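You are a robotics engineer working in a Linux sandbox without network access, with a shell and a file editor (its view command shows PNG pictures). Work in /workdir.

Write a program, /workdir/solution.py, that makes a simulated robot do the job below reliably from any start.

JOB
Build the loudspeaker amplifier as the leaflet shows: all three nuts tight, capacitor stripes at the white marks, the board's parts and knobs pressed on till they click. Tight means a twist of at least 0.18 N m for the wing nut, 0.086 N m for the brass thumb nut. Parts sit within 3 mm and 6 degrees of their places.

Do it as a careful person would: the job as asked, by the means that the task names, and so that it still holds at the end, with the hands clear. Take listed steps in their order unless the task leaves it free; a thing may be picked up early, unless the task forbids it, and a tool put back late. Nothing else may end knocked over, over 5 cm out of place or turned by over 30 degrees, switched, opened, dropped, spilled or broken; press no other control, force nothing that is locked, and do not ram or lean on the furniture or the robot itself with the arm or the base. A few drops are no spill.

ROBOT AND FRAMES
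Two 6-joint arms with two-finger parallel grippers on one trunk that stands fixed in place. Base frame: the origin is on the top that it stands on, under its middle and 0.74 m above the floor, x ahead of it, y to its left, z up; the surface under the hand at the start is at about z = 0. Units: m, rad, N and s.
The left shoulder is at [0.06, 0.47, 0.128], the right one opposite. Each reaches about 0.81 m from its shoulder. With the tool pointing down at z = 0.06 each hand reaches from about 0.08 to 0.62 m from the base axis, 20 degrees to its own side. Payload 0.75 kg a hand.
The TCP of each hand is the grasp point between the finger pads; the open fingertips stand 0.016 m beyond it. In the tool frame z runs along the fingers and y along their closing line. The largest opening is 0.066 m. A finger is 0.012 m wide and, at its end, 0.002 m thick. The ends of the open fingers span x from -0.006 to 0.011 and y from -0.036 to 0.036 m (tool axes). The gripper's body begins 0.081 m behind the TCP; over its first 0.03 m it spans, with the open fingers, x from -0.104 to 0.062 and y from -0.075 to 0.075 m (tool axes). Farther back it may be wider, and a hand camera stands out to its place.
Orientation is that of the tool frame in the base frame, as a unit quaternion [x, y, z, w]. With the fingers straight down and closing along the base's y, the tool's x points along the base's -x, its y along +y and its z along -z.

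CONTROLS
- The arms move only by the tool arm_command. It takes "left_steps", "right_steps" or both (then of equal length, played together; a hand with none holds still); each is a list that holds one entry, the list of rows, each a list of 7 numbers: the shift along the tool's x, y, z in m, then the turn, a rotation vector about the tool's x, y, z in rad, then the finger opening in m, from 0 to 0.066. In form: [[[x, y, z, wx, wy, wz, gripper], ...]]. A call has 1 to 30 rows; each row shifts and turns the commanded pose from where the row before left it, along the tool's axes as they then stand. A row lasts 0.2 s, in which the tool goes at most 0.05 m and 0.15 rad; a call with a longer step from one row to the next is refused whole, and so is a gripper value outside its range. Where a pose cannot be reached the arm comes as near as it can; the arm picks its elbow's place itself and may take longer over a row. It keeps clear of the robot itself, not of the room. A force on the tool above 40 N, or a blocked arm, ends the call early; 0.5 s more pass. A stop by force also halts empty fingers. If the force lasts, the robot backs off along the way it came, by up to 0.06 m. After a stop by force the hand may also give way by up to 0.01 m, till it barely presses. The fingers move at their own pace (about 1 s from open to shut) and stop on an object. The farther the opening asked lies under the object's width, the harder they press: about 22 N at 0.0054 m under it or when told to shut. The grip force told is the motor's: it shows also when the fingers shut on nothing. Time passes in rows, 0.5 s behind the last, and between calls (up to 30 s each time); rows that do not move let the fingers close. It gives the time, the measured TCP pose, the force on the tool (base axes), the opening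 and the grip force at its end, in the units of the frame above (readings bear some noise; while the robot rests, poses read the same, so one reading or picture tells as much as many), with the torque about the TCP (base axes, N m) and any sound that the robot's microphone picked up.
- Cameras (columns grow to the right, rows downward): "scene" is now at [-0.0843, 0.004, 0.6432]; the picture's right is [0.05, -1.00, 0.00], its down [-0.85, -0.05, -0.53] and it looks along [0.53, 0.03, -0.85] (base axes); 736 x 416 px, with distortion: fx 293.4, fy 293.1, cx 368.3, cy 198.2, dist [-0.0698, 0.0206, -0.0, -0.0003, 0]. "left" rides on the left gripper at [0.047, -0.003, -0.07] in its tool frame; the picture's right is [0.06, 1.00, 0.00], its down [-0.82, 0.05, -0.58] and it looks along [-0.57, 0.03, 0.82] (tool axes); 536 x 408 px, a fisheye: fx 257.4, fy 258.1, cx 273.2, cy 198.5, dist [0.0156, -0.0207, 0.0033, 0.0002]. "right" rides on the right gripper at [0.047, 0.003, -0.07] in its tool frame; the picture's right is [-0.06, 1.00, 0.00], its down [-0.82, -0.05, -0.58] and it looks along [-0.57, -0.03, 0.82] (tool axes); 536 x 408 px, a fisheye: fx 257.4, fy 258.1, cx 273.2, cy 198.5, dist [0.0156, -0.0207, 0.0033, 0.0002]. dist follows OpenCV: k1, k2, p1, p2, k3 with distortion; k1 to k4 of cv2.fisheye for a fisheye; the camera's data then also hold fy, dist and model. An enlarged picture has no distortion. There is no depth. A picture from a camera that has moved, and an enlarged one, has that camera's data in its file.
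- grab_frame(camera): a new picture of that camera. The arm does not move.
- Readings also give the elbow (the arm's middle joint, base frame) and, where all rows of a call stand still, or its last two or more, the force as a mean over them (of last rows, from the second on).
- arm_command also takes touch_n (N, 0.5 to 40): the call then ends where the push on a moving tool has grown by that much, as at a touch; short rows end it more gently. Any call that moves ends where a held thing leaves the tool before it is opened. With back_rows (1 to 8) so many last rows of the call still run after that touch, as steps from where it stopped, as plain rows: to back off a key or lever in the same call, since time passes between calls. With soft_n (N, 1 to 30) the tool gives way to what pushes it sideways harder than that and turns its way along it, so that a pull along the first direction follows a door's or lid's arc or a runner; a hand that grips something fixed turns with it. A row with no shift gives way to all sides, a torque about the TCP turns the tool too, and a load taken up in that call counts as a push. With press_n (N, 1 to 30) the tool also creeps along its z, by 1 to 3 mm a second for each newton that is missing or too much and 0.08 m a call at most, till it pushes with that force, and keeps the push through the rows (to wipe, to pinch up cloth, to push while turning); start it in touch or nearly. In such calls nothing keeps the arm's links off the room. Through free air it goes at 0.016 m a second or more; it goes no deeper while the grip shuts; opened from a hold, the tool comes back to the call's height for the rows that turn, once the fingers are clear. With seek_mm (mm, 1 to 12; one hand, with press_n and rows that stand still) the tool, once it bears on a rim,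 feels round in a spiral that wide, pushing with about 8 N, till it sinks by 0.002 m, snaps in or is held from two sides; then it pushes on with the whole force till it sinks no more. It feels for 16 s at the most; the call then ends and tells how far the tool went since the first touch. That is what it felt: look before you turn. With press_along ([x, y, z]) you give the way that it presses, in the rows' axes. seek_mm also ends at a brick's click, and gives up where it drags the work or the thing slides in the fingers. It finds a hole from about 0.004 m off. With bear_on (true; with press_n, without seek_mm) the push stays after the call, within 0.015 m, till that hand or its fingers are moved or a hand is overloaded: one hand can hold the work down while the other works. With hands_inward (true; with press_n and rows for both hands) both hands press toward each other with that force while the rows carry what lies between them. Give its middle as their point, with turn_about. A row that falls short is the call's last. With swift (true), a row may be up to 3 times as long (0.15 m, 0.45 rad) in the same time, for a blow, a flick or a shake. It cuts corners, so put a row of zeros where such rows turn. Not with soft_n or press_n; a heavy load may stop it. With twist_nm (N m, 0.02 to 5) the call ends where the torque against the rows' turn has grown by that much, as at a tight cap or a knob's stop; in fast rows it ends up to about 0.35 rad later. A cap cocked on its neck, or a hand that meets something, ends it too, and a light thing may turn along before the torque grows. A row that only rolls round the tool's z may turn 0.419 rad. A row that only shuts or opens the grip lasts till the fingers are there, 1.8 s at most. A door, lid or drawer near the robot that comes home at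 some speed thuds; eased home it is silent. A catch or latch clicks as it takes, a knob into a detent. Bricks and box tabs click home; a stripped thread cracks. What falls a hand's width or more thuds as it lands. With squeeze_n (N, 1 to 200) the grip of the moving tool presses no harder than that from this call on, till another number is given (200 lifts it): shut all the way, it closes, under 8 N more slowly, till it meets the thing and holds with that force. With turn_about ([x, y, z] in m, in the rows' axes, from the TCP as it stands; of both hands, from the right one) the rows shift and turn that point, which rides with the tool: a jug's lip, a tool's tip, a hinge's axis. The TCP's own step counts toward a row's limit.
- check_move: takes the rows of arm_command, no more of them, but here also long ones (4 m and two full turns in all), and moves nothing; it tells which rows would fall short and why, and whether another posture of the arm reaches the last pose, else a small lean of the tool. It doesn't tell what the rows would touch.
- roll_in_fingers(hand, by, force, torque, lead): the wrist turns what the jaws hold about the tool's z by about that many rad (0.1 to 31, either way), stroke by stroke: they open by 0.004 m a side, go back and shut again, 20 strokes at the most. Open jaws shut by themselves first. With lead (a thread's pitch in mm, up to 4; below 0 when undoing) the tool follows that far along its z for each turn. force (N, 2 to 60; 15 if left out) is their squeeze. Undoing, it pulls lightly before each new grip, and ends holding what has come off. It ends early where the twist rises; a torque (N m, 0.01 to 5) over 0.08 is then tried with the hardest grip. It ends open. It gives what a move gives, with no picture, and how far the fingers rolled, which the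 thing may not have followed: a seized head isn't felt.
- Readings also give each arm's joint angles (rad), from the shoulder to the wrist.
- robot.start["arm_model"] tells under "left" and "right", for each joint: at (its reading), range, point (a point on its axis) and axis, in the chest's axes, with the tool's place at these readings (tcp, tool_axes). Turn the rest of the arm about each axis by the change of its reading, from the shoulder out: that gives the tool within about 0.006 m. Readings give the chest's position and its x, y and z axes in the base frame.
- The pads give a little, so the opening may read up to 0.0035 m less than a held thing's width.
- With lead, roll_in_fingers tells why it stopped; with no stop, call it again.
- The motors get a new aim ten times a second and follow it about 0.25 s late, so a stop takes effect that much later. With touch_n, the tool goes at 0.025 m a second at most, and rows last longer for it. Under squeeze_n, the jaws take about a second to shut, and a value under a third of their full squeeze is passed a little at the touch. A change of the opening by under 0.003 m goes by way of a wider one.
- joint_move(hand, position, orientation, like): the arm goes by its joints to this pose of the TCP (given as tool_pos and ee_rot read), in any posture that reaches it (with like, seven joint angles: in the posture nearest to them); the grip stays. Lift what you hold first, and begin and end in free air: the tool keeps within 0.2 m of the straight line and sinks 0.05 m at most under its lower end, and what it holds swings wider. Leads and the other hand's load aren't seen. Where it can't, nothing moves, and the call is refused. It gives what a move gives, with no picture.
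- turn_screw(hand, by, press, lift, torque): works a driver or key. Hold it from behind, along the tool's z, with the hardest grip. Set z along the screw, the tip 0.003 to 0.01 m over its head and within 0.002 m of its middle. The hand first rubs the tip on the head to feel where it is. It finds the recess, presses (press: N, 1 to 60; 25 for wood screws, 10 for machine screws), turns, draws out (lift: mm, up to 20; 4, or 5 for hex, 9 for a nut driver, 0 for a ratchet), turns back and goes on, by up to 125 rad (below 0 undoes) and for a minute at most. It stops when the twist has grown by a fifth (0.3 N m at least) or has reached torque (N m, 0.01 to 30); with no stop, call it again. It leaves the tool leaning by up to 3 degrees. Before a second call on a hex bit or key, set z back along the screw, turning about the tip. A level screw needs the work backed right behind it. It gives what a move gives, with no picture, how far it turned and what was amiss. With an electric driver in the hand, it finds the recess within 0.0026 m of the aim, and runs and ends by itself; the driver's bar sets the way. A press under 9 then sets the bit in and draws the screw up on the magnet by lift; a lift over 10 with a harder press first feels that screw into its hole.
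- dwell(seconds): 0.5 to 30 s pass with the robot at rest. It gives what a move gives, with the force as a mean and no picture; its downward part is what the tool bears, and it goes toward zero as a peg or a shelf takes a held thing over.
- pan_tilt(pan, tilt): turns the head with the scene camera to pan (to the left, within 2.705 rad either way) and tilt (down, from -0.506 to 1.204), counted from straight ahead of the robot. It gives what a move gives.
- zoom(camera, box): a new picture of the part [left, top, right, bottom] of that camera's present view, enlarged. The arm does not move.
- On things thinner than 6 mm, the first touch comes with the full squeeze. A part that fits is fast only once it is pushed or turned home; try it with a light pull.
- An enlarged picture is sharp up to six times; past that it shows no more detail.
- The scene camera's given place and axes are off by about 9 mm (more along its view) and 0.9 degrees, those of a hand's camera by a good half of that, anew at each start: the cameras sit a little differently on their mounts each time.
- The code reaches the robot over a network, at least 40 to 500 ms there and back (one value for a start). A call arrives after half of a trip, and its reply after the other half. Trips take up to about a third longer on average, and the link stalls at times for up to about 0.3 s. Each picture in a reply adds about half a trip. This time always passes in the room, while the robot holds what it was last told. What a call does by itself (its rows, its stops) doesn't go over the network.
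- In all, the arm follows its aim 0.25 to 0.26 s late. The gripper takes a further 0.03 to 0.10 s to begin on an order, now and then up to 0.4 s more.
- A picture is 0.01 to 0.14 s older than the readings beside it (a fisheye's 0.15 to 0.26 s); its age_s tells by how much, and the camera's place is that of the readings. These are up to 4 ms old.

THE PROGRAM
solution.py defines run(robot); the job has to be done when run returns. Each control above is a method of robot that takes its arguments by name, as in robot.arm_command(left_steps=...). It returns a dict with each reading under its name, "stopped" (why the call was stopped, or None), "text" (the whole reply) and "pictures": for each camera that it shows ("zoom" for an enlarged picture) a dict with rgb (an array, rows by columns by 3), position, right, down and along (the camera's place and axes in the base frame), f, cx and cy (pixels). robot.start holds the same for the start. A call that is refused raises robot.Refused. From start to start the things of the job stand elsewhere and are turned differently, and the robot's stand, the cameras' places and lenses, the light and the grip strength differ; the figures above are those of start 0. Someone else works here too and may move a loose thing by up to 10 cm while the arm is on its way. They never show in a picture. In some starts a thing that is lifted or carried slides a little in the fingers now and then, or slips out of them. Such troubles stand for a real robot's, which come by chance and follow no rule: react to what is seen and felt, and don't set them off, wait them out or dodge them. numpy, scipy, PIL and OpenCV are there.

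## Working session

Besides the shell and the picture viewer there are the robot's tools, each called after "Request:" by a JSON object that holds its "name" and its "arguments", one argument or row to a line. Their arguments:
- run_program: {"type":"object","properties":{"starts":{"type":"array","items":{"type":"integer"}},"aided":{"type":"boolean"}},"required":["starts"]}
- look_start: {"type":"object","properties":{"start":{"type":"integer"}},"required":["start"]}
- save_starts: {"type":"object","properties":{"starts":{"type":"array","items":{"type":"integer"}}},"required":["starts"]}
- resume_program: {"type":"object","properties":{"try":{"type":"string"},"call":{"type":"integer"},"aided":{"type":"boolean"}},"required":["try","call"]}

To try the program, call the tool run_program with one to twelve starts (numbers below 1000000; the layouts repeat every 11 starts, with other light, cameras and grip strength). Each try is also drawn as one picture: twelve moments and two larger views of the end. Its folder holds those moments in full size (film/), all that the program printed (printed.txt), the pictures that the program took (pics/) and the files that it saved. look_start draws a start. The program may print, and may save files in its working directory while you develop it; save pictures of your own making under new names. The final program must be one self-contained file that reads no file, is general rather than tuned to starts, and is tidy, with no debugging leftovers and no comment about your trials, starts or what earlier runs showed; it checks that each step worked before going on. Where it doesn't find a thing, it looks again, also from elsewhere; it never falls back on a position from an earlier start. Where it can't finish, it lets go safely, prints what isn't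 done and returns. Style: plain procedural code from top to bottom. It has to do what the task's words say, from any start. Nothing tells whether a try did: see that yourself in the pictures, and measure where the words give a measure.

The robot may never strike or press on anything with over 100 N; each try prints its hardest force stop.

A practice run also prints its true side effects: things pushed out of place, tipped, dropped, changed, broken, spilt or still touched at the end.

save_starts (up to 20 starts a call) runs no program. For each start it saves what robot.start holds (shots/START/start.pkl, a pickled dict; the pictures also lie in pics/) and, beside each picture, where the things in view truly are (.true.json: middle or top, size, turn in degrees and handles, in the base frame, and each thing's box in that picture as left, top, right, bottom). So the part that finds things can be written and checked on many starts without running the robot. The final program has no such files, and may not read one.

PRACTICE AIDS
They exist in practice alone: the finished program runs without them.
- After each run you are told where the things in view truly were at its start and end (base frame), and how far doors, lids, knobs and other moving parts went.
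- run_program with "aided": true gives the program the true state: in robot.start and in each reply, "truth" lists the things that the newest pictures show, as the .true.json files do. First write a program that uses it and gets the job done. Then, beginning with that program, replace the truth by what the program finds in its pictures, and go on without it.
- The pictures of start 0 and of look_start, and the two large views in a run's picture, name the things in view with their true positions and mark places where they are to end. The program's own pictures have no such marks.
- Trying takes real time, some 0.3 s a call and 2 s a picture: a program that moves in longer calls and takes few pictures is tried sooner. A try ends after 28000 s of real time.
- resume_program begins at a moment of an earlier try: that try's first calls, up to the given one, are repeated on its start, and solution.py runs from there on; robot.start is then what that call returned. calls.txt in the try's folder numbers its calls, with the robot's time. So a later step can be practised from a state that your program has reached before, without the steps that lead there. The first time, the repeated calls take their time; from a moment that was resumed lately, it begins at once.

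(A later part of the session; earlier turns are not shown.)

```bash
cd /workdir && cat src/d_vision.py src/e_survey.py
```

```text
# ---------------------------------------------------------------- matching drawings to pictures

def pixels(picture, points):
    seen = moved(inv(picture['pose']), points)
    return picture['f'] * seen[..., :2] / np.maximum(seen[..., 2:], 1e-3) + picture['centre']


def rays_through(picture, spots):
    flat = (np.asarray(spots, float) - picture['centre']) / picture['f']
    return np.concatenate([flat, np.ones_like(flat[..., :1])], -1) @ picture['pose'][:3, :3].T


def on_level(picture, spots, height):
    """Where the lines of sight through these pixels meet a level plane."""
    rays, eye = rays_through(picture, spots), picture['pose'][:3, 3]
    return eye + rays * (height - eye[2]) / np.minimum(rays[..., 2:], -1e-3)


def cast(shape, pose, eye, rays):
    """Distance to the first solid along each unit ray (inf for none), and that solid's paint."""
    eye, rays = moved(inv(pose), eye), rays @ pose[:3, :3]
    towards = shape['middle'] - eye
    ray, solid = np.nonzero((towards ** 2).sum(1) - (rays @ towards.T) ** 2 < shape['extent'] ** 2)
    slope = np.einsum('kpc,kc->kp', shape['normal'][solid], rays[ray]) + 1e-12
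    crossing = (shape['offset'] - shape['normal'] @ eye)[solid] / slope
    radius = np.where(shape['radius'] > 0, shape['radius'], 10.0)[solid]
    a = (rays[ray, :2] ** 2).sum(1) + 1e-12
    b = (rays[ray, :2] * towards[solid, :2]).sum(1)
    square = b * b - a * ((towards[solid, :2] ** 2).sum(1) - radius ** 2)
    root = np.sqrt(np.maximum(square, 0))
    near = np.maximum(np.where(slope < 0, crossing, -np.inf).max(1), (b - root) / a)
    far = np.minimum(np.where(slope > 0, crossing, np.inf).min(1), (b + root) / a)
    hits = np.nonzero((square > 0) & (near < far) & (near > 0))[0]
    hits = hits[np.argsort(-near[hits])]
    distance, paint = np.full(len(rays), np.inf), np.zeros(len(rays), int)
    distance[ray[hits]], paint[ray[hits]] = near[hits], shape['paint'][solid[hits]]
    return distance, paint


def cast_all(things, eye, rays):
    """As cast, for several (shape, pose) pairs; also tells which of them is hit (-1 for none)."""
    distance, paint, which = np.full(len(rays), np.inf), np.zeros(len(rays), int), np.full(len(rays), -1)
    for index, (shape, pose) in enumerate(things):
        reach, colour = cast(shape, pose, eye, rays)
        nearer = reach < distance
        distance[nearer], paint[nearer], which[nearer] = reach[nearer], colour[nearer], index
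    return distance, paint, which


def outline(picture, shape, pose, others=(), step=5.0):
    """The thing's edges as this picture should show them, with the paints on their two sides."""
    eye = picture['pose'][:3, 3]
    local_eye = moved(inv(pose), eye)
    pixel = max(norm(local_eye - shape['centre']), 0.05) / picture['f']
    use = np.nonzero(shape['rank'] % max(1, int(step * pixel / shape['pitch'] + 0.5)) == 0)[0]
    local, side = shape['point'][use], shape['side'][use, None]
    away = (local_eye - local) * [1, 1, 0]
    share = np.minimum(shape['radius'][shape['owner'][use], None] * abs(side) / norm(away, axis=1)[:, None], 1)
    local = local + share ** 2 * away + side * share * np.sqrt(1 - share ** 2) * np.cross(UP, away)
    point = moved(pose, local)
    spot = pixels(picture, point)
    height, width = picture['rgb'].shape[:2]
    keep = (spot > 3).all(1) & (spot < [width - 4, height - 4]).all(1) & ((point - eye) @ picture['pose'][:3, 2] > 0.02)
    use, local, point, spot = use[keep], local[keep], point[keep], spot[keep]
    things = [(shape, pose), *others]
    along = pixels(picture, point + 0.1 * MM * shape['direction'][use] @ pose[:3, :3].T) - spot
    keep = cast_all(things, eye, unit(point - eye))[0] > norm(point - eye, axis=1) - 0.3 * MM
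    keep &= norm(along, axis=1) > 0.2 * 0.1 * MM * picture['f'] / norm(point - eye, axis=1)
    local, point, spot, normal = local[keep], point[keep], spot[keep], unit(along[keep])[:, ::-1] * [1, -1]
    rays = unit(rays_through(picture, np.vstack([spot - 1.2 * normal, spot + 1.2 * normal])))
    distance, paint, which = (value.reshape(2, -1) for value in cast_all(things, eye, rays))
    flip = distance[1] < distance[0]
    normal[flip] *= -1
    paint[:, flip], which[:, flip] = paint[::-1, flip], which[::-1, flip]
    keep = (which[0] == 0) & (paint[0] != paint[1])
    return dict(local=local[keep], spot=spot[keep], normal=normal[keep], inner=paint[0, keep], outer=paint[1, keep])


def faces(picture, shape, pose, others=()):
    """Pixels spread over the thing with the paints to expect there, and the share of it that is in view."""
    eye = picture['pose'][:3, 3]
    corners = pixels(picture, moved(pose, np.where(np.indices((2, 2, 2)).reshape(3, -1).T, shape['low'], shape['high'])))
    spot = np.stack(np.meshgrid(*np.linspace(corners.min(0), corners.max(0), 17).T), -1).reshape(-1, 2)
    rays = unit(rays_through(picture, spot))
    distance, paint = cast(shape, pose, eye, rays)
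    seen = (distance < cast_all(others, eye, rays)[0]) & (spot > 1).all(1) & (spot < np.array(picture['rgb'].shape[1::-1]) - 2).all(1)
    return spot[seen], paint[seen], seen.sum() / max(np.isfinite(distance).sum(), 1)


def to_hsv(picture, rgb):
    return cv2.cvtColor(rgb.astype(np.float32) * picture['gain'], cv2.COLOR_RGB2HSV)


def likeness(hsv, paint):
    """How well colours fit a paint, from 0 to 1."""
    hue0, hue1, sat0, sat1, val0, val1 = np.moveaxis(PAINT_RANGES[paint], -1, 0)
    hue = np.abs((hsv[..., 0] - (hue0 + hue1) / 2 + 180) % 360 - 180) - (hue1 - hue0) / 2
    sat = np.maximum(sat0 - hsv[..., 1], hsv[..., 1] - sat1)
    val = np.maximum(val0 - hsv[..., 2], hsv[..., 2] - val1)
    return np.clip(1 - np.maximum(np.maximum(hue / 8, sat / 0.12), val / 0.12), 0, 1)


def match_edges(picture, edges, span):
    """Looks up to span pixels to both sides of each edge point: offset of the best edge, and its merit."""
    steps = np.arange(-span - 3, span + 4, dtype=np.float32)
    across = edges['spot'][:, None] + edges['normal'][:, None] * steps[:, None]
    along = edges['normal'][:, None, ::-1] * [1, -1]
    profile = sum(cv2.remap(picture['rgb'], (across + k * along).astype(np.float32), None, cv2.INTER_LINEAR,
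                            borderMode=cv2.BORDER_REPLICATE).astype(np.float32) for k in (-1.2, 0, 1.2)) / 3
    light = profile ** 1.5
    change = norm(light[:, 2:] - light[:, :-2], axis=2)
    contrast = norm(profile[:, 4:-2] - profile[:, 2:-4], axis=2) / (20 + 0.25 * profile[:, 3:-3].max(2))
    hsv = to_hsv(picture, profile)
    inner, outer = (likeness(hsv, edges[side][:, None]) for side in ('inner', 'outer'))
    before, after = np.maximum(inner[:, :-6], inner[:, 1:-5]), np.minimum(inner[:, 6:], inner[:, 5:-1])
    beyond = np.where(edges['outer'][:, None] == PAINT['any'], 1 - after, np.maximum(outer[:, 6:], outer[:, 5:-1]))
    left, middle, right = change[:, 1:-3], change[:, 2:-2], change[:, 3:-1]
    merit = contrast ** 2 / (contrast ** 2 + 0.3 ** 2) * (0.2 + 0.8 * before) * (0.4 + 0.6 * beyond)
    merit *= (middle >= left) & (middle > right)
    best = (merit * (1 - 0.5 * (steps[3:-3] / span) ** 2) * (1 + 0.1 * np.minimum(contrast, 2))).argmax(1)
    pick = np.arange(len(best)), best
    fine = 0.5 * (right - left)[pick] / np.maximum((2 * middle - left - right)[pick], 1e-6)
    return best - span + np.clip(fine, -0.5, 0.5), merit[pick]


def spread(shifts, turns, axes=np.eye(3)):
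    """The weight of a belief about a pose, from its spreads (mm and degrees) along three axes."""
    weight = np.zeros((6, 6))
    weight[:3, :3] = axes[:3, :3] / (np.ones(3) * shifts * MM) ** 2 @ axes[:3, :3].T
    weight[3:, 3:] = axes[:3, :3] / np.radians(np.ones(3) * turns) ** 2 @ axes[:3, :3].T
    return weight


def edge_slopes(picture, point, normal, origin):
    """How each edge point moves across its edge (pixels) when the thing is nudged."""
    seen = moved(inv(picture['pose']), point)
    slope = np.c_[normal, -(normal * seen[:, :2]).sum(1) / seen[:, 2]] * picture['f'] / seen[:, 2:]
    slope = slope @ picture['pose'][:3, :3].T
    return np.c_[slope, np.cross(point - origin, slope)]


def fit(picture, shape, pose, belief, others=(), spans=(8, 5, 3, 2), expected=None, step=5.0):
    """Moves the drawing onto the picture's edges. The belief ties it to the expected pose.

    Gives the pose, a score from 0 to 1, how much is in view (edge points, share) and what that tells (a weight).
    """
    expected = pose if expected is None else expected
    found = dict(pose=pose, score=0.0, count=0, share=0.0, weight=np.zeros((6, 6)))
    for span in spans:
        edges = outline(picture, shape, pose, others, step)
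        if len(edges['spot']) < 8:
            return found
        offset, merit = match_edges(picture, edges, span)
        goal = edges['spot'] + offset[:, None] * edges['normal']
        for scale in (span, span / 2, span / 3, span / 4):
            point = moved(pose, edges['local'])
            miss = ((goal - pixels(picture, point)) * edges['normal']).sum(1)
            slopes = edge_slopes(picture, point, edges['normal'], pose[:3, 3])
            trust = merit / (1 + (miss / scale) ** 2) ** 2 / 1.5
            weight = slopes.T * trust @ slopes
            pull = slopes.T @ (trust * miss) + belief @ twist_between(pose, expected)
            pose = nudged(pose, np.linalg.solve(weight + belief, pull))
        found.update(pose=pose, score=float(np.mean(merit / (1 + (miss / 1.2) ** 4))), count=len(miss), weight=weight)
    spot, paint, found['share'] = faces(picture, shape, pose, others)
    if len(spot):
        columns, rows = np.round(spot).astype(int).T
        found['score'] *= float(likeness(to_hsv(picture, picture['rgb'][None, rows, columns])[0], paint).mean())
    return found


def facing(picture, point, radius, pixel):
    """The picture around a point, as a camera turned towards it would show it at this size of pixel."""
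    eye = picture['pose'][:3, 3]
    along = unit(point - eye)
    right = unit(np.cross(picture['pose'][:3, 1], along))
    half = int(radius / pixel) + 4
    view = dict(pose=frame(np.c_[right, np.cross(along, right), along], eye), f=norm(point - eye) / pixel,
                centre=np.array([half, half], float), gain=picture['gain'])
    finer = int(np.clip(picture['f'] / view['f'] + 0.5, 1, 4))
    axis = (np.arange((2 * half + 1) * finer) + 0.5) / finer - 0.5
    source = pixels(picture, eye + rays_through(view, np.stack(np.meshgrid(axis, axis), -1))).astype(np.float32)
    rgb = cv2.remap(picture['rgb'], source, None, cv2.INTER_LINEAR, borderMode=cv2.BORDER_REPLICATE)
    view['rgb'] = cv2.resize(rgb, (2 * half + 1, 2 * half + 1), interpolation=cv2.INTER_AREA)
    return view


def search(picture, shape, poses, reach, others=(), detail=22):
    """Slides the drawing, in each of these poses, up to reach over the picture. Gives the poses, best first."""
    pixel = shape['size'] / detail
    view = facing(picture, moved(poses[0], shape['centre']), reach + 1.3 * shape['size'], pixel)
    smooth = cv2.GaussianBlur(view['rgb'].astype(np.float32), (0, 0), 0.7)
    scale = 4 * (20 + 0.25 * smooth.max(2))
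    dx, dy = cv2.Sobel(smooth, -1, 1, 0), cv2.Sobel(smooth, -1, 0, 1)
    strength = [norm(dx * np.cos(a) + dy * np.sin(a), axis=2) / scale for a in np.arange(8) * np.pi / 8]
    strength = [np.maximum(strength[k] - 0.7 * strength[(k + 4) % 8], 0) for k in range(8)]
    hsv = to_hsv(view, view['rgb'])
    maps = np.array([cv2.blur(s / (s + 0.25), (2, 2), anchor=(0, 0)) for s in strength] +
                    [likeness(hsv, paint) for paint in range(len(PAINTS))], np.float32)
    side, limit = maps.shape[1], int(reach / pixel)
    slides = np.stack(np.meshgrid(*[np.arange(-limit, limit + 1)] * 2), -1).reshape(-1, 2)
    slides = slides[norm(slides, axis=1) <= limit + 0.5]
    results = []
    for pose in poses:
        edges = outline(view, shape, pose, others, 2.5)
        if len(edges['spot']) < 8:
            continue
        way = np.round(np.arctan2(edges['normal'][:, 1], edges['normal'][:, 0]) * 8 / np.pi).astype(int) % 8
        free = edges['outer'] == PAINT['any']
        inside, paint, _ = faces(view, shape, pose, others)
        layer = np.r_[way, 8 + edges['inner'], 8 + np.where(free, edges['inner'], edges['outer']), 8 + paint]
        spot = np.vstack([edges['spot'], edges['spot'] + 0.5 - 1.6 * edges['normal'],
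                          edges['spot'] + 0.5 + 1.6 * edges['normal'], inside + 0.5]).astype(int).clip(limit, side - 1 - limit)
        weight = np.r_[np.r_[np.full(len(way), 0.45), np.full(len(way), 0.25), np.where(free, -0.2, 0.2)] / (len(way) + 4),
                       np.full(len(paint), 0.5) / (len(paint) + 2)].astype(np.float32)
        index = ((layer * side + spot[:, 1]) * side + spot[:, 0]).astype(np.int32)
        score = maps.ravel()[(slides @ [1, side]).astype(np.int32)[:, None] + index] @ weight + 0.2 * free.mean()
        middle = moved(pose, shape['centre'])
        place = on_level(view, pixels(view, middle) + slides[score.argmax()], middle[2])
        results.append((score.max(), shift(*(place - middle)) @ pose))
    return [pose for _, pose in sorted(results, key=lambda result: -result[0])]



def likeliest(picture, shape, poses, others):
    """Of poses in which a thing fills the same room, the one whose paints fit the picture best."""
    view = facing(picture, moved(poses[0], shape['centre']), 1.2 * shape['size'], shape['size'] / 36)
    eye, hsv = view['pose'][:3, 3], to_hsv(view, view['rgb']).reshape(-1, 3)
    rays = unit(rays_through(view, np.argwhere(np.ones(view['rgb'].shape[:2]))[:, ::-1]))
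    hidden = cast_all(others, eye, rays)[0]
    scores = []
    for pose in poses:
        distance, paint = cast(shape, pose, eye, rays)
        seen = distance < hidden
        scores.append((likeness(hsv[seen], paint[seen]) - 0.4).sum())
    return poses[int(np.argmax(scores))]

# ---------------------------------------------------------------- what is where

# WORLD holds what is known of the room: the pose of each fixture and the list of loose things.
WORLD = dict(things=[], obstacles=[])
GOOD_SCORE = 0.33


def fixtures():
    return [(SHAPES[kind], WORLD[kind]) for kind in FIXTURES if kind in WORLD]


def things_in_place(but=None):
    return [(SHAPES[thing['kind']], thing['pose']) for thing in WORLD['things']
            if thing is not but and thing['pose'] is not None]


def near(things, point, radius):
    return [(shape, pose) for shape, pose in things if norm(moved(pose, shape['centre']) - point) < radius + shape['size']]


def level_at(point):
    """The height of the surface that a small thing would rest on here."""
    level = 0.0
    decks = [(WORLD[kind], size, height) for kind, size, height in
             (('small tray', (113, 82), 14), ('large tray', (135, 90), 8), ('chassis', (135, 70), PLATE))]
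    decks += [(WORLD['large tray'] @ shift(0.098, y), (13, 13), 20) for y in (-0.048, 0.048)]
    decks += [(thing['pose'], (75, 55), 0) for thing in WORLD['things'] if thing['kind'] == 'board' and thing['done']]
    for pose, size, height in decks:
        if (abs(moved(inv(pose), point)[:2]) < np.array(size) * MM).all():
            level = max(level, pose[2, 3] + height * MM)
    return level


def tray_seats(kind):
    return [WORLD['small tray'] @ shift(x * MM, y * MM, 14 * MM) @ about_z(np.pi / 2) for x, y in TRAY_HOLES.get(kind, ())]


def turns(kind, count):
    ways = PARTS[kind][2]
    return [about_z(angle) for angle in np.arange(count // ways if ways else 1) * 2 * np.pi / count]


def rest_poses(kind, level):
    """The ways a thing can rest on a surface, each with its middle above the origin."""
    shape = SHAPES[kind]
    ways = []
    if kind not in ('card', 'fuse', 'sink'):
        ways += [(turn, -shape['low'][2]) for turn in turns(kind, 36 if kind == 'board' else 24)]
    if kind in ('thumb nut', 'red knob', 'black knob'):
        ways.append((about_x(np.pi), shape['high'][2]))
    if kind not in ('board', 'pad', 'disc', 'transformer'):
        ways += [(about_z(angle) @ about_x(np.pi / 2), shape['high'][1])
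                 for angle in np.arange(12 if kind == 'spacer' else 24) * np.pi / 12]
    return [frame(turn, (*-moved(turn, shape['centre'])[:2], level + height)) for turn, height in ways]


def best_fit(picture, kind, poses, reach, belief, others, tries=3):
    """Searches for a thing in these poses and fits the likeliest ones."""
    shape = SHAPES[kind]
    best = dict(pose=poses[0], score=0.0, count=0, share=0.0, weight=np.zeros((6, 6)))
    for pose in search(picture, shape, poses, reach, others, 45 if shape['size'] > 0.06 else 22)[:tries]:
        middle = moved(pose, shape['centre'])
        rough = facing(picture, middle, 1.5 * shape['size'], shape['size'] / (110 if shape['size'] > 0.06 else 40))
        found = fit(rough, shape, pose, belief, others, (7, 5, 3), step=3)
        found = fit(picture, shape, found['pose'], belief, others, (5, 3, 2), pose)
        if found['score'] > best['score']:
            best = found
    if kind in ('capacitor', 'sink') and best['score'] > 0.1:
        ends = [np.eye(4)] + [shift(z=0.03) @ about_y(np.pi)] * int(best['pose'][2, 2] < 0.5)
        rolls = turns(kind, 36 if kind == 'capacitor' else 2)
        pose = likeliest(picture, shape, [best['pose'] @ end @ roll for end in ends for roll in rolls], others)
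        best = fit(picture, shape, pose, belief, others, (3, 2))
    return best


def examine(picture, kind, spot, others):
    """Tries a thing of this kind at a spot of a scene picture, on each surface that it could stand on."""
    shape = SHAPES[kind]
    belief = spread((10, 10, 8), (7, 7, 15)) if kind == 'board' else spread((10, 10, 0.7), (3, 3, 15))
    rise = shape['centre'][2] - shape['low'][2]
    around = [on_level(picture, spot, height + rise) + (dx, dy, 0) for height in (0, 0.02)
              for dx, dy in ((0, 0), (0.008, 0), (-0.008, 0), (0, 0.008), (0, -0.008))]
    best = dict(score=0.0)
    for level in [0.014] if kind == 'board' else sorted({level_at(point) for point in around}):
        point = on_level(picture, spot, level + rise)
        poses = [shift(*point[:2]) @ pose for pose in rest_poses(kind, level)]
        poses += [seat @ turn for seat in tray_seats(kind) if norm(seat[:2, 3] - point[:2]) < 0.02 and level > 0.01
                  for turn in turns(kind, 24 if kind == 'capacitor' else 2)]
        found = best_fit(picture, kind, poses, 0.006 + 0.3 * shape['size'], belief, near(others, point, 0.06),
                         6 if kind == 'wing nut' else 3)
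        if kind != 'board' and abs(level_at(moved(found['pose'], shape['centre'])) - level) > MM:
            found['score'] *= 0.8
        found['score'] *= min(1.0, found['share'] / 0.6) ** 2
        if found['score'] > best['score']:
            best = found
    return best


def shrunk(picture, factor):
    return dict(picture, rgb=cv2.resize(picture['rgb'], None, fx=1 / factor, fy=1 / factor, interpolation=cv2.INTER_AREA),
                f=picture['f'] / factor, centre=(picture['centre'] + 0.5) / factor - 0.5)


def in_work_area(points):
    x, y = points[..., 0], points[..., 1]
    inside = (x > -0.07) & (x < 0.68) & (y > WORLD['kit edge'] - 0.02) & (y < WORLD['wall'] - 0.01)
    for foot, right, left in WORLD['leaflets']:
        inside &= (x < foot) | (y < right) | (y > left)
    for cx, cy, radius in ((0, 0, 0.055), (0.05, 0.47, 0.105), (0.05, -0.47, 0.105)):
        inside &= np.hypot(x - cx, y - cy) > radius
    return inside


def paint_spots(picture, kind, known):
    """Middles of the patches of a thing's paint in a scene picture that no known thing accounts for."""
    small = shrunk(picture, 2)
    mask = likeness(to_hsv(small, small['rgb']), PAINT[PARTS[kind][1]]) > 0.75
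    spots = np.c_[columns, rows]
    keep = in_work_area(on_level(small, spots, 0.008))
    eye = small['pose'][:3, 3]
    keep[keep] = np.isinf(cast_all([(grown(shape), pose) for shape, pose in known], eye,
                                   unit(rays_through(small, spots[keep])))[0])
    mask[rows[~keep], columns[~keep]] = False
    mask = cv2.morphologyEx(mask.astype(np.uint8), cv2.MORPH_OPEN, np.ones((2, 2)))
    count, _, stats, middles = cv2.connectedComponentsWithStats(cv2.morphologyEx(mask, cv2.MORPH_CLOSE, np.ones((7, 7))))
    spots = []
    for index in range(1, count):
        size = SHAPES[kind]['size'] * small['f'] / norm(on_level(small, middles[index], 0) - eye)
        if (0.02 if kind == 'wing nut' else 0.2) < stats[index, cv2.CC_STAT_AREA] / size ** 2 < 6:
            spots.append(middles[index] * 2 + 0.5)
    return spots


def grown(shape, margin=1.5 * MM):
    """The shape made a little larger all round, for ray casting."""
    return dict(shape, offset=shape['offset'] + margin, extent=shape['extent'] + 2 * margin,
                radius=np.where(shape['radius'] > 0, shape['radius'] + margin, 0))


def find_kind(picture, kind):
    """All the unknown things of one kind that a scene picture shows, the surest first."""
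    known = things_in_place()
    masked = known + [(SHAPES['chassis'], WORLD['chassis'])] * (PARTS[kind][1] in ('grey', 'white'))
    found = [examine(picture, kind, spot, known + fixtures()[1:]) for spot in paint_spots(picture, kind, masked)]
    sure = []
    for candidate in sorted(found, key=lambda one: -one['score']):
        if candidate['score'] > GOOD_SCORE and all(norm(candidate['pose'][:3, 3] - one['pose'][:3, 3]) > 0.012 for one in sure):
            sure.append(candidate)
    note('find', kind, [round(float(one['score']), 2) for one in found])  # DBG
    return sure


def top_view(picture):
    """The bench seen straight from above: its colours and the place of each cell."""
    x, y = np.meshgrid(np.arange(0.0, 0.7, 0.003), np.arange(-0.5, 0.66, 0.003), indexing='ij')
    points = np.stack([x, y, 0 * x], -1)
    small = shrunk(picture, 4)
    return cv2.remap(small['rgb'], pixels(small, points).astype(np.float32), None, cv2.INTER_LINEAR), points


def patches(mask, least):
    """The connected patches of a mask with at least so many cells, the largest first."""
    count, labels, stats, _ = cv2.connectedComponentsWithStats(
        cv2.morphologyEx(mask.astype(np.uint8), cv2.MORPH_OPEN, np.ones((3, 3))))
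    return [labels == 1 + index for index in np.argsort(-stats[1:, cv2.CC_STAT_AREA]) if stats[1 + index, cv2.CC_STAT_AREA] >= least]


def white_balance(colours, brightness=0.55):
    """Gains that make the chassis plate, of which these are colours, a middle grey."""
    return (brightness / np.maximum(np.median(colours, 0), 1)).astype(np.float32)


def find_fixtures(picture):
    """Finds the mat, the chassis and the trays, and corrects the picture's colours and its camera's pose by them."""
    top, points = top_view(picture)
    hsv = to_hsv(picture, top)
    blue = patches((abs(hsv[..., 0] - 207) < 14) & (hsv[..., 1] > 0.32) & (points[..., 1] > -0.34), 150)
    if not blue:
        return False
    cells = points[np.any(blue, 0)]
    low, high = cells.min(0), cells.max(0)
    over_mat = ((points[..., 1] > low[1]) & (points[..., 1] < high[1]) & (points[..., 0] < high[0] + 0.012)
                & (points[..., 0] > 0.08))
    grey = patches(over_mat & (hsv[..., 1] < 0.26) & (hsv[..., 2] > 0.2) & (abs(hsv[..., 0] - 35) > 25) | over_mat & (hsv[..., 1] < 0.13), 1500)
    if not grey:
        return False
    picture['gain'] = white_balance(top[grey[0]])
    hsv = to_hsv(picture, top)
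    (x, y), sides, angle = cv2.minAreaRect(points[grey[0]][:, :2].astype(np.float32))
    lengthwise = np.radians(angle if sides[0] > sides[1] else angle + 90)
    loose = spread(15, 1.2)
    found = {'mat': best_fit(picture, 'mat', [shift(*(low + high) / 2) @ about_z(a) for a in (-0.03, 0, 0.03)], 0.08, loose, [], 1)}
    level_camera(picture, found)
    flat = spread((15, 15, 1), (0.3, 0.3, 3))
    found['chassis'] = best_fit(picture, 'chassis', [shift(x, y) @ about_z(lengthwise + a) for a in (0, np.pi)], 0.03, flat, [])
    middle = found['mat']['pose'][:3, 3]
    for kind, offset, reach in (('small tray', (-0.03, -0.25, 0), 0.07), ('large tray', (-0.03, 0.24, 0), 0.1)):
        poses = [shift(*middle + offset) @ about_z(a) for a in np.radians(np.arange(-42, 43, 3))]
        found[kind] = best_fit(picture, 'stocked tray' if kind == 'large tray' else kind, poses, reach, flat,
                               [(SHAPES['mat'], found['mat']['pose'])])
    for _ in range(2):
        for kind in FIXTURES:
            others = [(SHAPES[other], found[other]['pose']) for other in FIXTURES if other != kind]
            found[kind] = fit(picture, SHAPES[kind], found[kind]['pose'], spread(3, 0.5), others, (4, 3, 2))
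        level_camera(picture, found)
    note('fixtures', {kind: round(found[kind]['score'], 2) for kind in FIXTURES})  # DBG
    if min(one['score'] for one in found.values()) < 0.3:
        return False
    WORLD.update({kind: found[kind]['pose'] for kind in FIXTURES})
    WORLD['bench'] = shape_of([(paint, moved(WORLD[kind], corners), radius) for kind in FIXTURES
                               for paint, corners, radius in SOLIDS[kind]], 1.5)
    find_surroundings(picture)
    return True


def level_camera(picture, found):
    """Moves the camera so that the fixtures lie flat on the bench, and settles their poses."""
    total, pull, levers = np.diag(np.diag(spread(20, 2))[2:5]), np.zeros(3), {}
    for kind, one in found.items():
        x, y, z = one['pose'][:3, 3]
        levers[kind] = np.array([z, -one['pose'][1, 2], one['pose'][0, 2]]), np.array([[1, y, -x], [0, 1, 0], [0, 0, 1]])
        weight = inv(inv(one['weight'] + spread(50, 10))[2:5, 2:5] + inv(spread(0.7, 0.05))[2:5, 2:5])
        total += levers[kind][1].T @ weight @ levers[kind][1]
        pull -= levers[kind][1].T @ weight @ levers[kind][0]
    lift, roll, pitch = np.linalg.solve(total, pull)
    correction = frame(rotation([roll, pitch, 0]), (0, 0, lift))
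    picture['pose'] = correction @ picture['pose']
    for kind, one in found.items():
        weight = one['weight'] + spread(50, 10)
        off = levers[kind][0] + levers[kind][1] @ [lift, roll, pitch]
        dx, dy, turn = np.linalg.solve(weight[np.ix_([0, 1, 5], [0, 1, 5])], weight[[0, 1, 5], 2:5] @ off)
        pose = correction @ one['pose']
        one['pose'] = shift(pose[0, 3] + dx, pose[1, 3] + dy) @ about_z(heading(pose) + turn)


def find_surroundings(picture):
    """Finds what the arms have to keep clear of: the wall, the other kit on its red mat, the leaflets."""
    top, points = top_view(picture)
    x, y = points[:, 0, 0], points[0, :, 1]
    far, middle = WORLD['mat'][0, 3] + 0.1575, WORLD['mat'][1, 3]
    WORLD['wall'], WORLD['kit edge'] = middle + 0.52, middle - 0.405
    paper = to_hsv(picture, top)[..., 1] < 0.16
    strip = paper[(x > far + 0.045) & (x < far + 0.065)].mean(0) * (y > WORLD['kit edge']) * (y < WORLD['wall'] - 0.03)
    centre = y[np.convolve(strip, np.ones(int(0.436 / (y[1] - y[0]))), 'same').argmax()]
    foot = x[((paper[:, abs(y - centre) < 0.2].mean(1) > 0.5) & (x > far) | (x > far + 0.04)).argmax()]
    WORLD['leaflets'] = [(foot, centre - 0.218, centre + 0.218), (far + 0.003, middle - 0.88, middle - 0.448)]
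    wall, edge = WORLD['wall'] / MM, WORLD['kit edge'] / MM
    solids = [box('side', 300, wall + 100, 1600, 200, 0, 900), box('side', 295, edge - 210, 180, 400, 0, 12),
              box('side', 295, edge - 230, 180, 400, 0, 45), box('side', 295, edge - 270, 180, 400, 0, 80),
              rod('side', 0, 0, 104, 0, 25), rod('side', 0, 0, 72, 0, 700),
              rod('side', 50, 470, 240, 0, 80), rod('side', 50, -470, 240, 0, 80)]
    for foot, right, left in np.array(WORLD['leaflets']) / MM:
        solids.append(block('side', *([(x, y, z) for x, y in ((front, right), (950, right), (950, left), (front, left))]
                                      for front, z in ((foot, 0), (foot + 148, 265)))))
    WORLD['obstacles'] = solids
```

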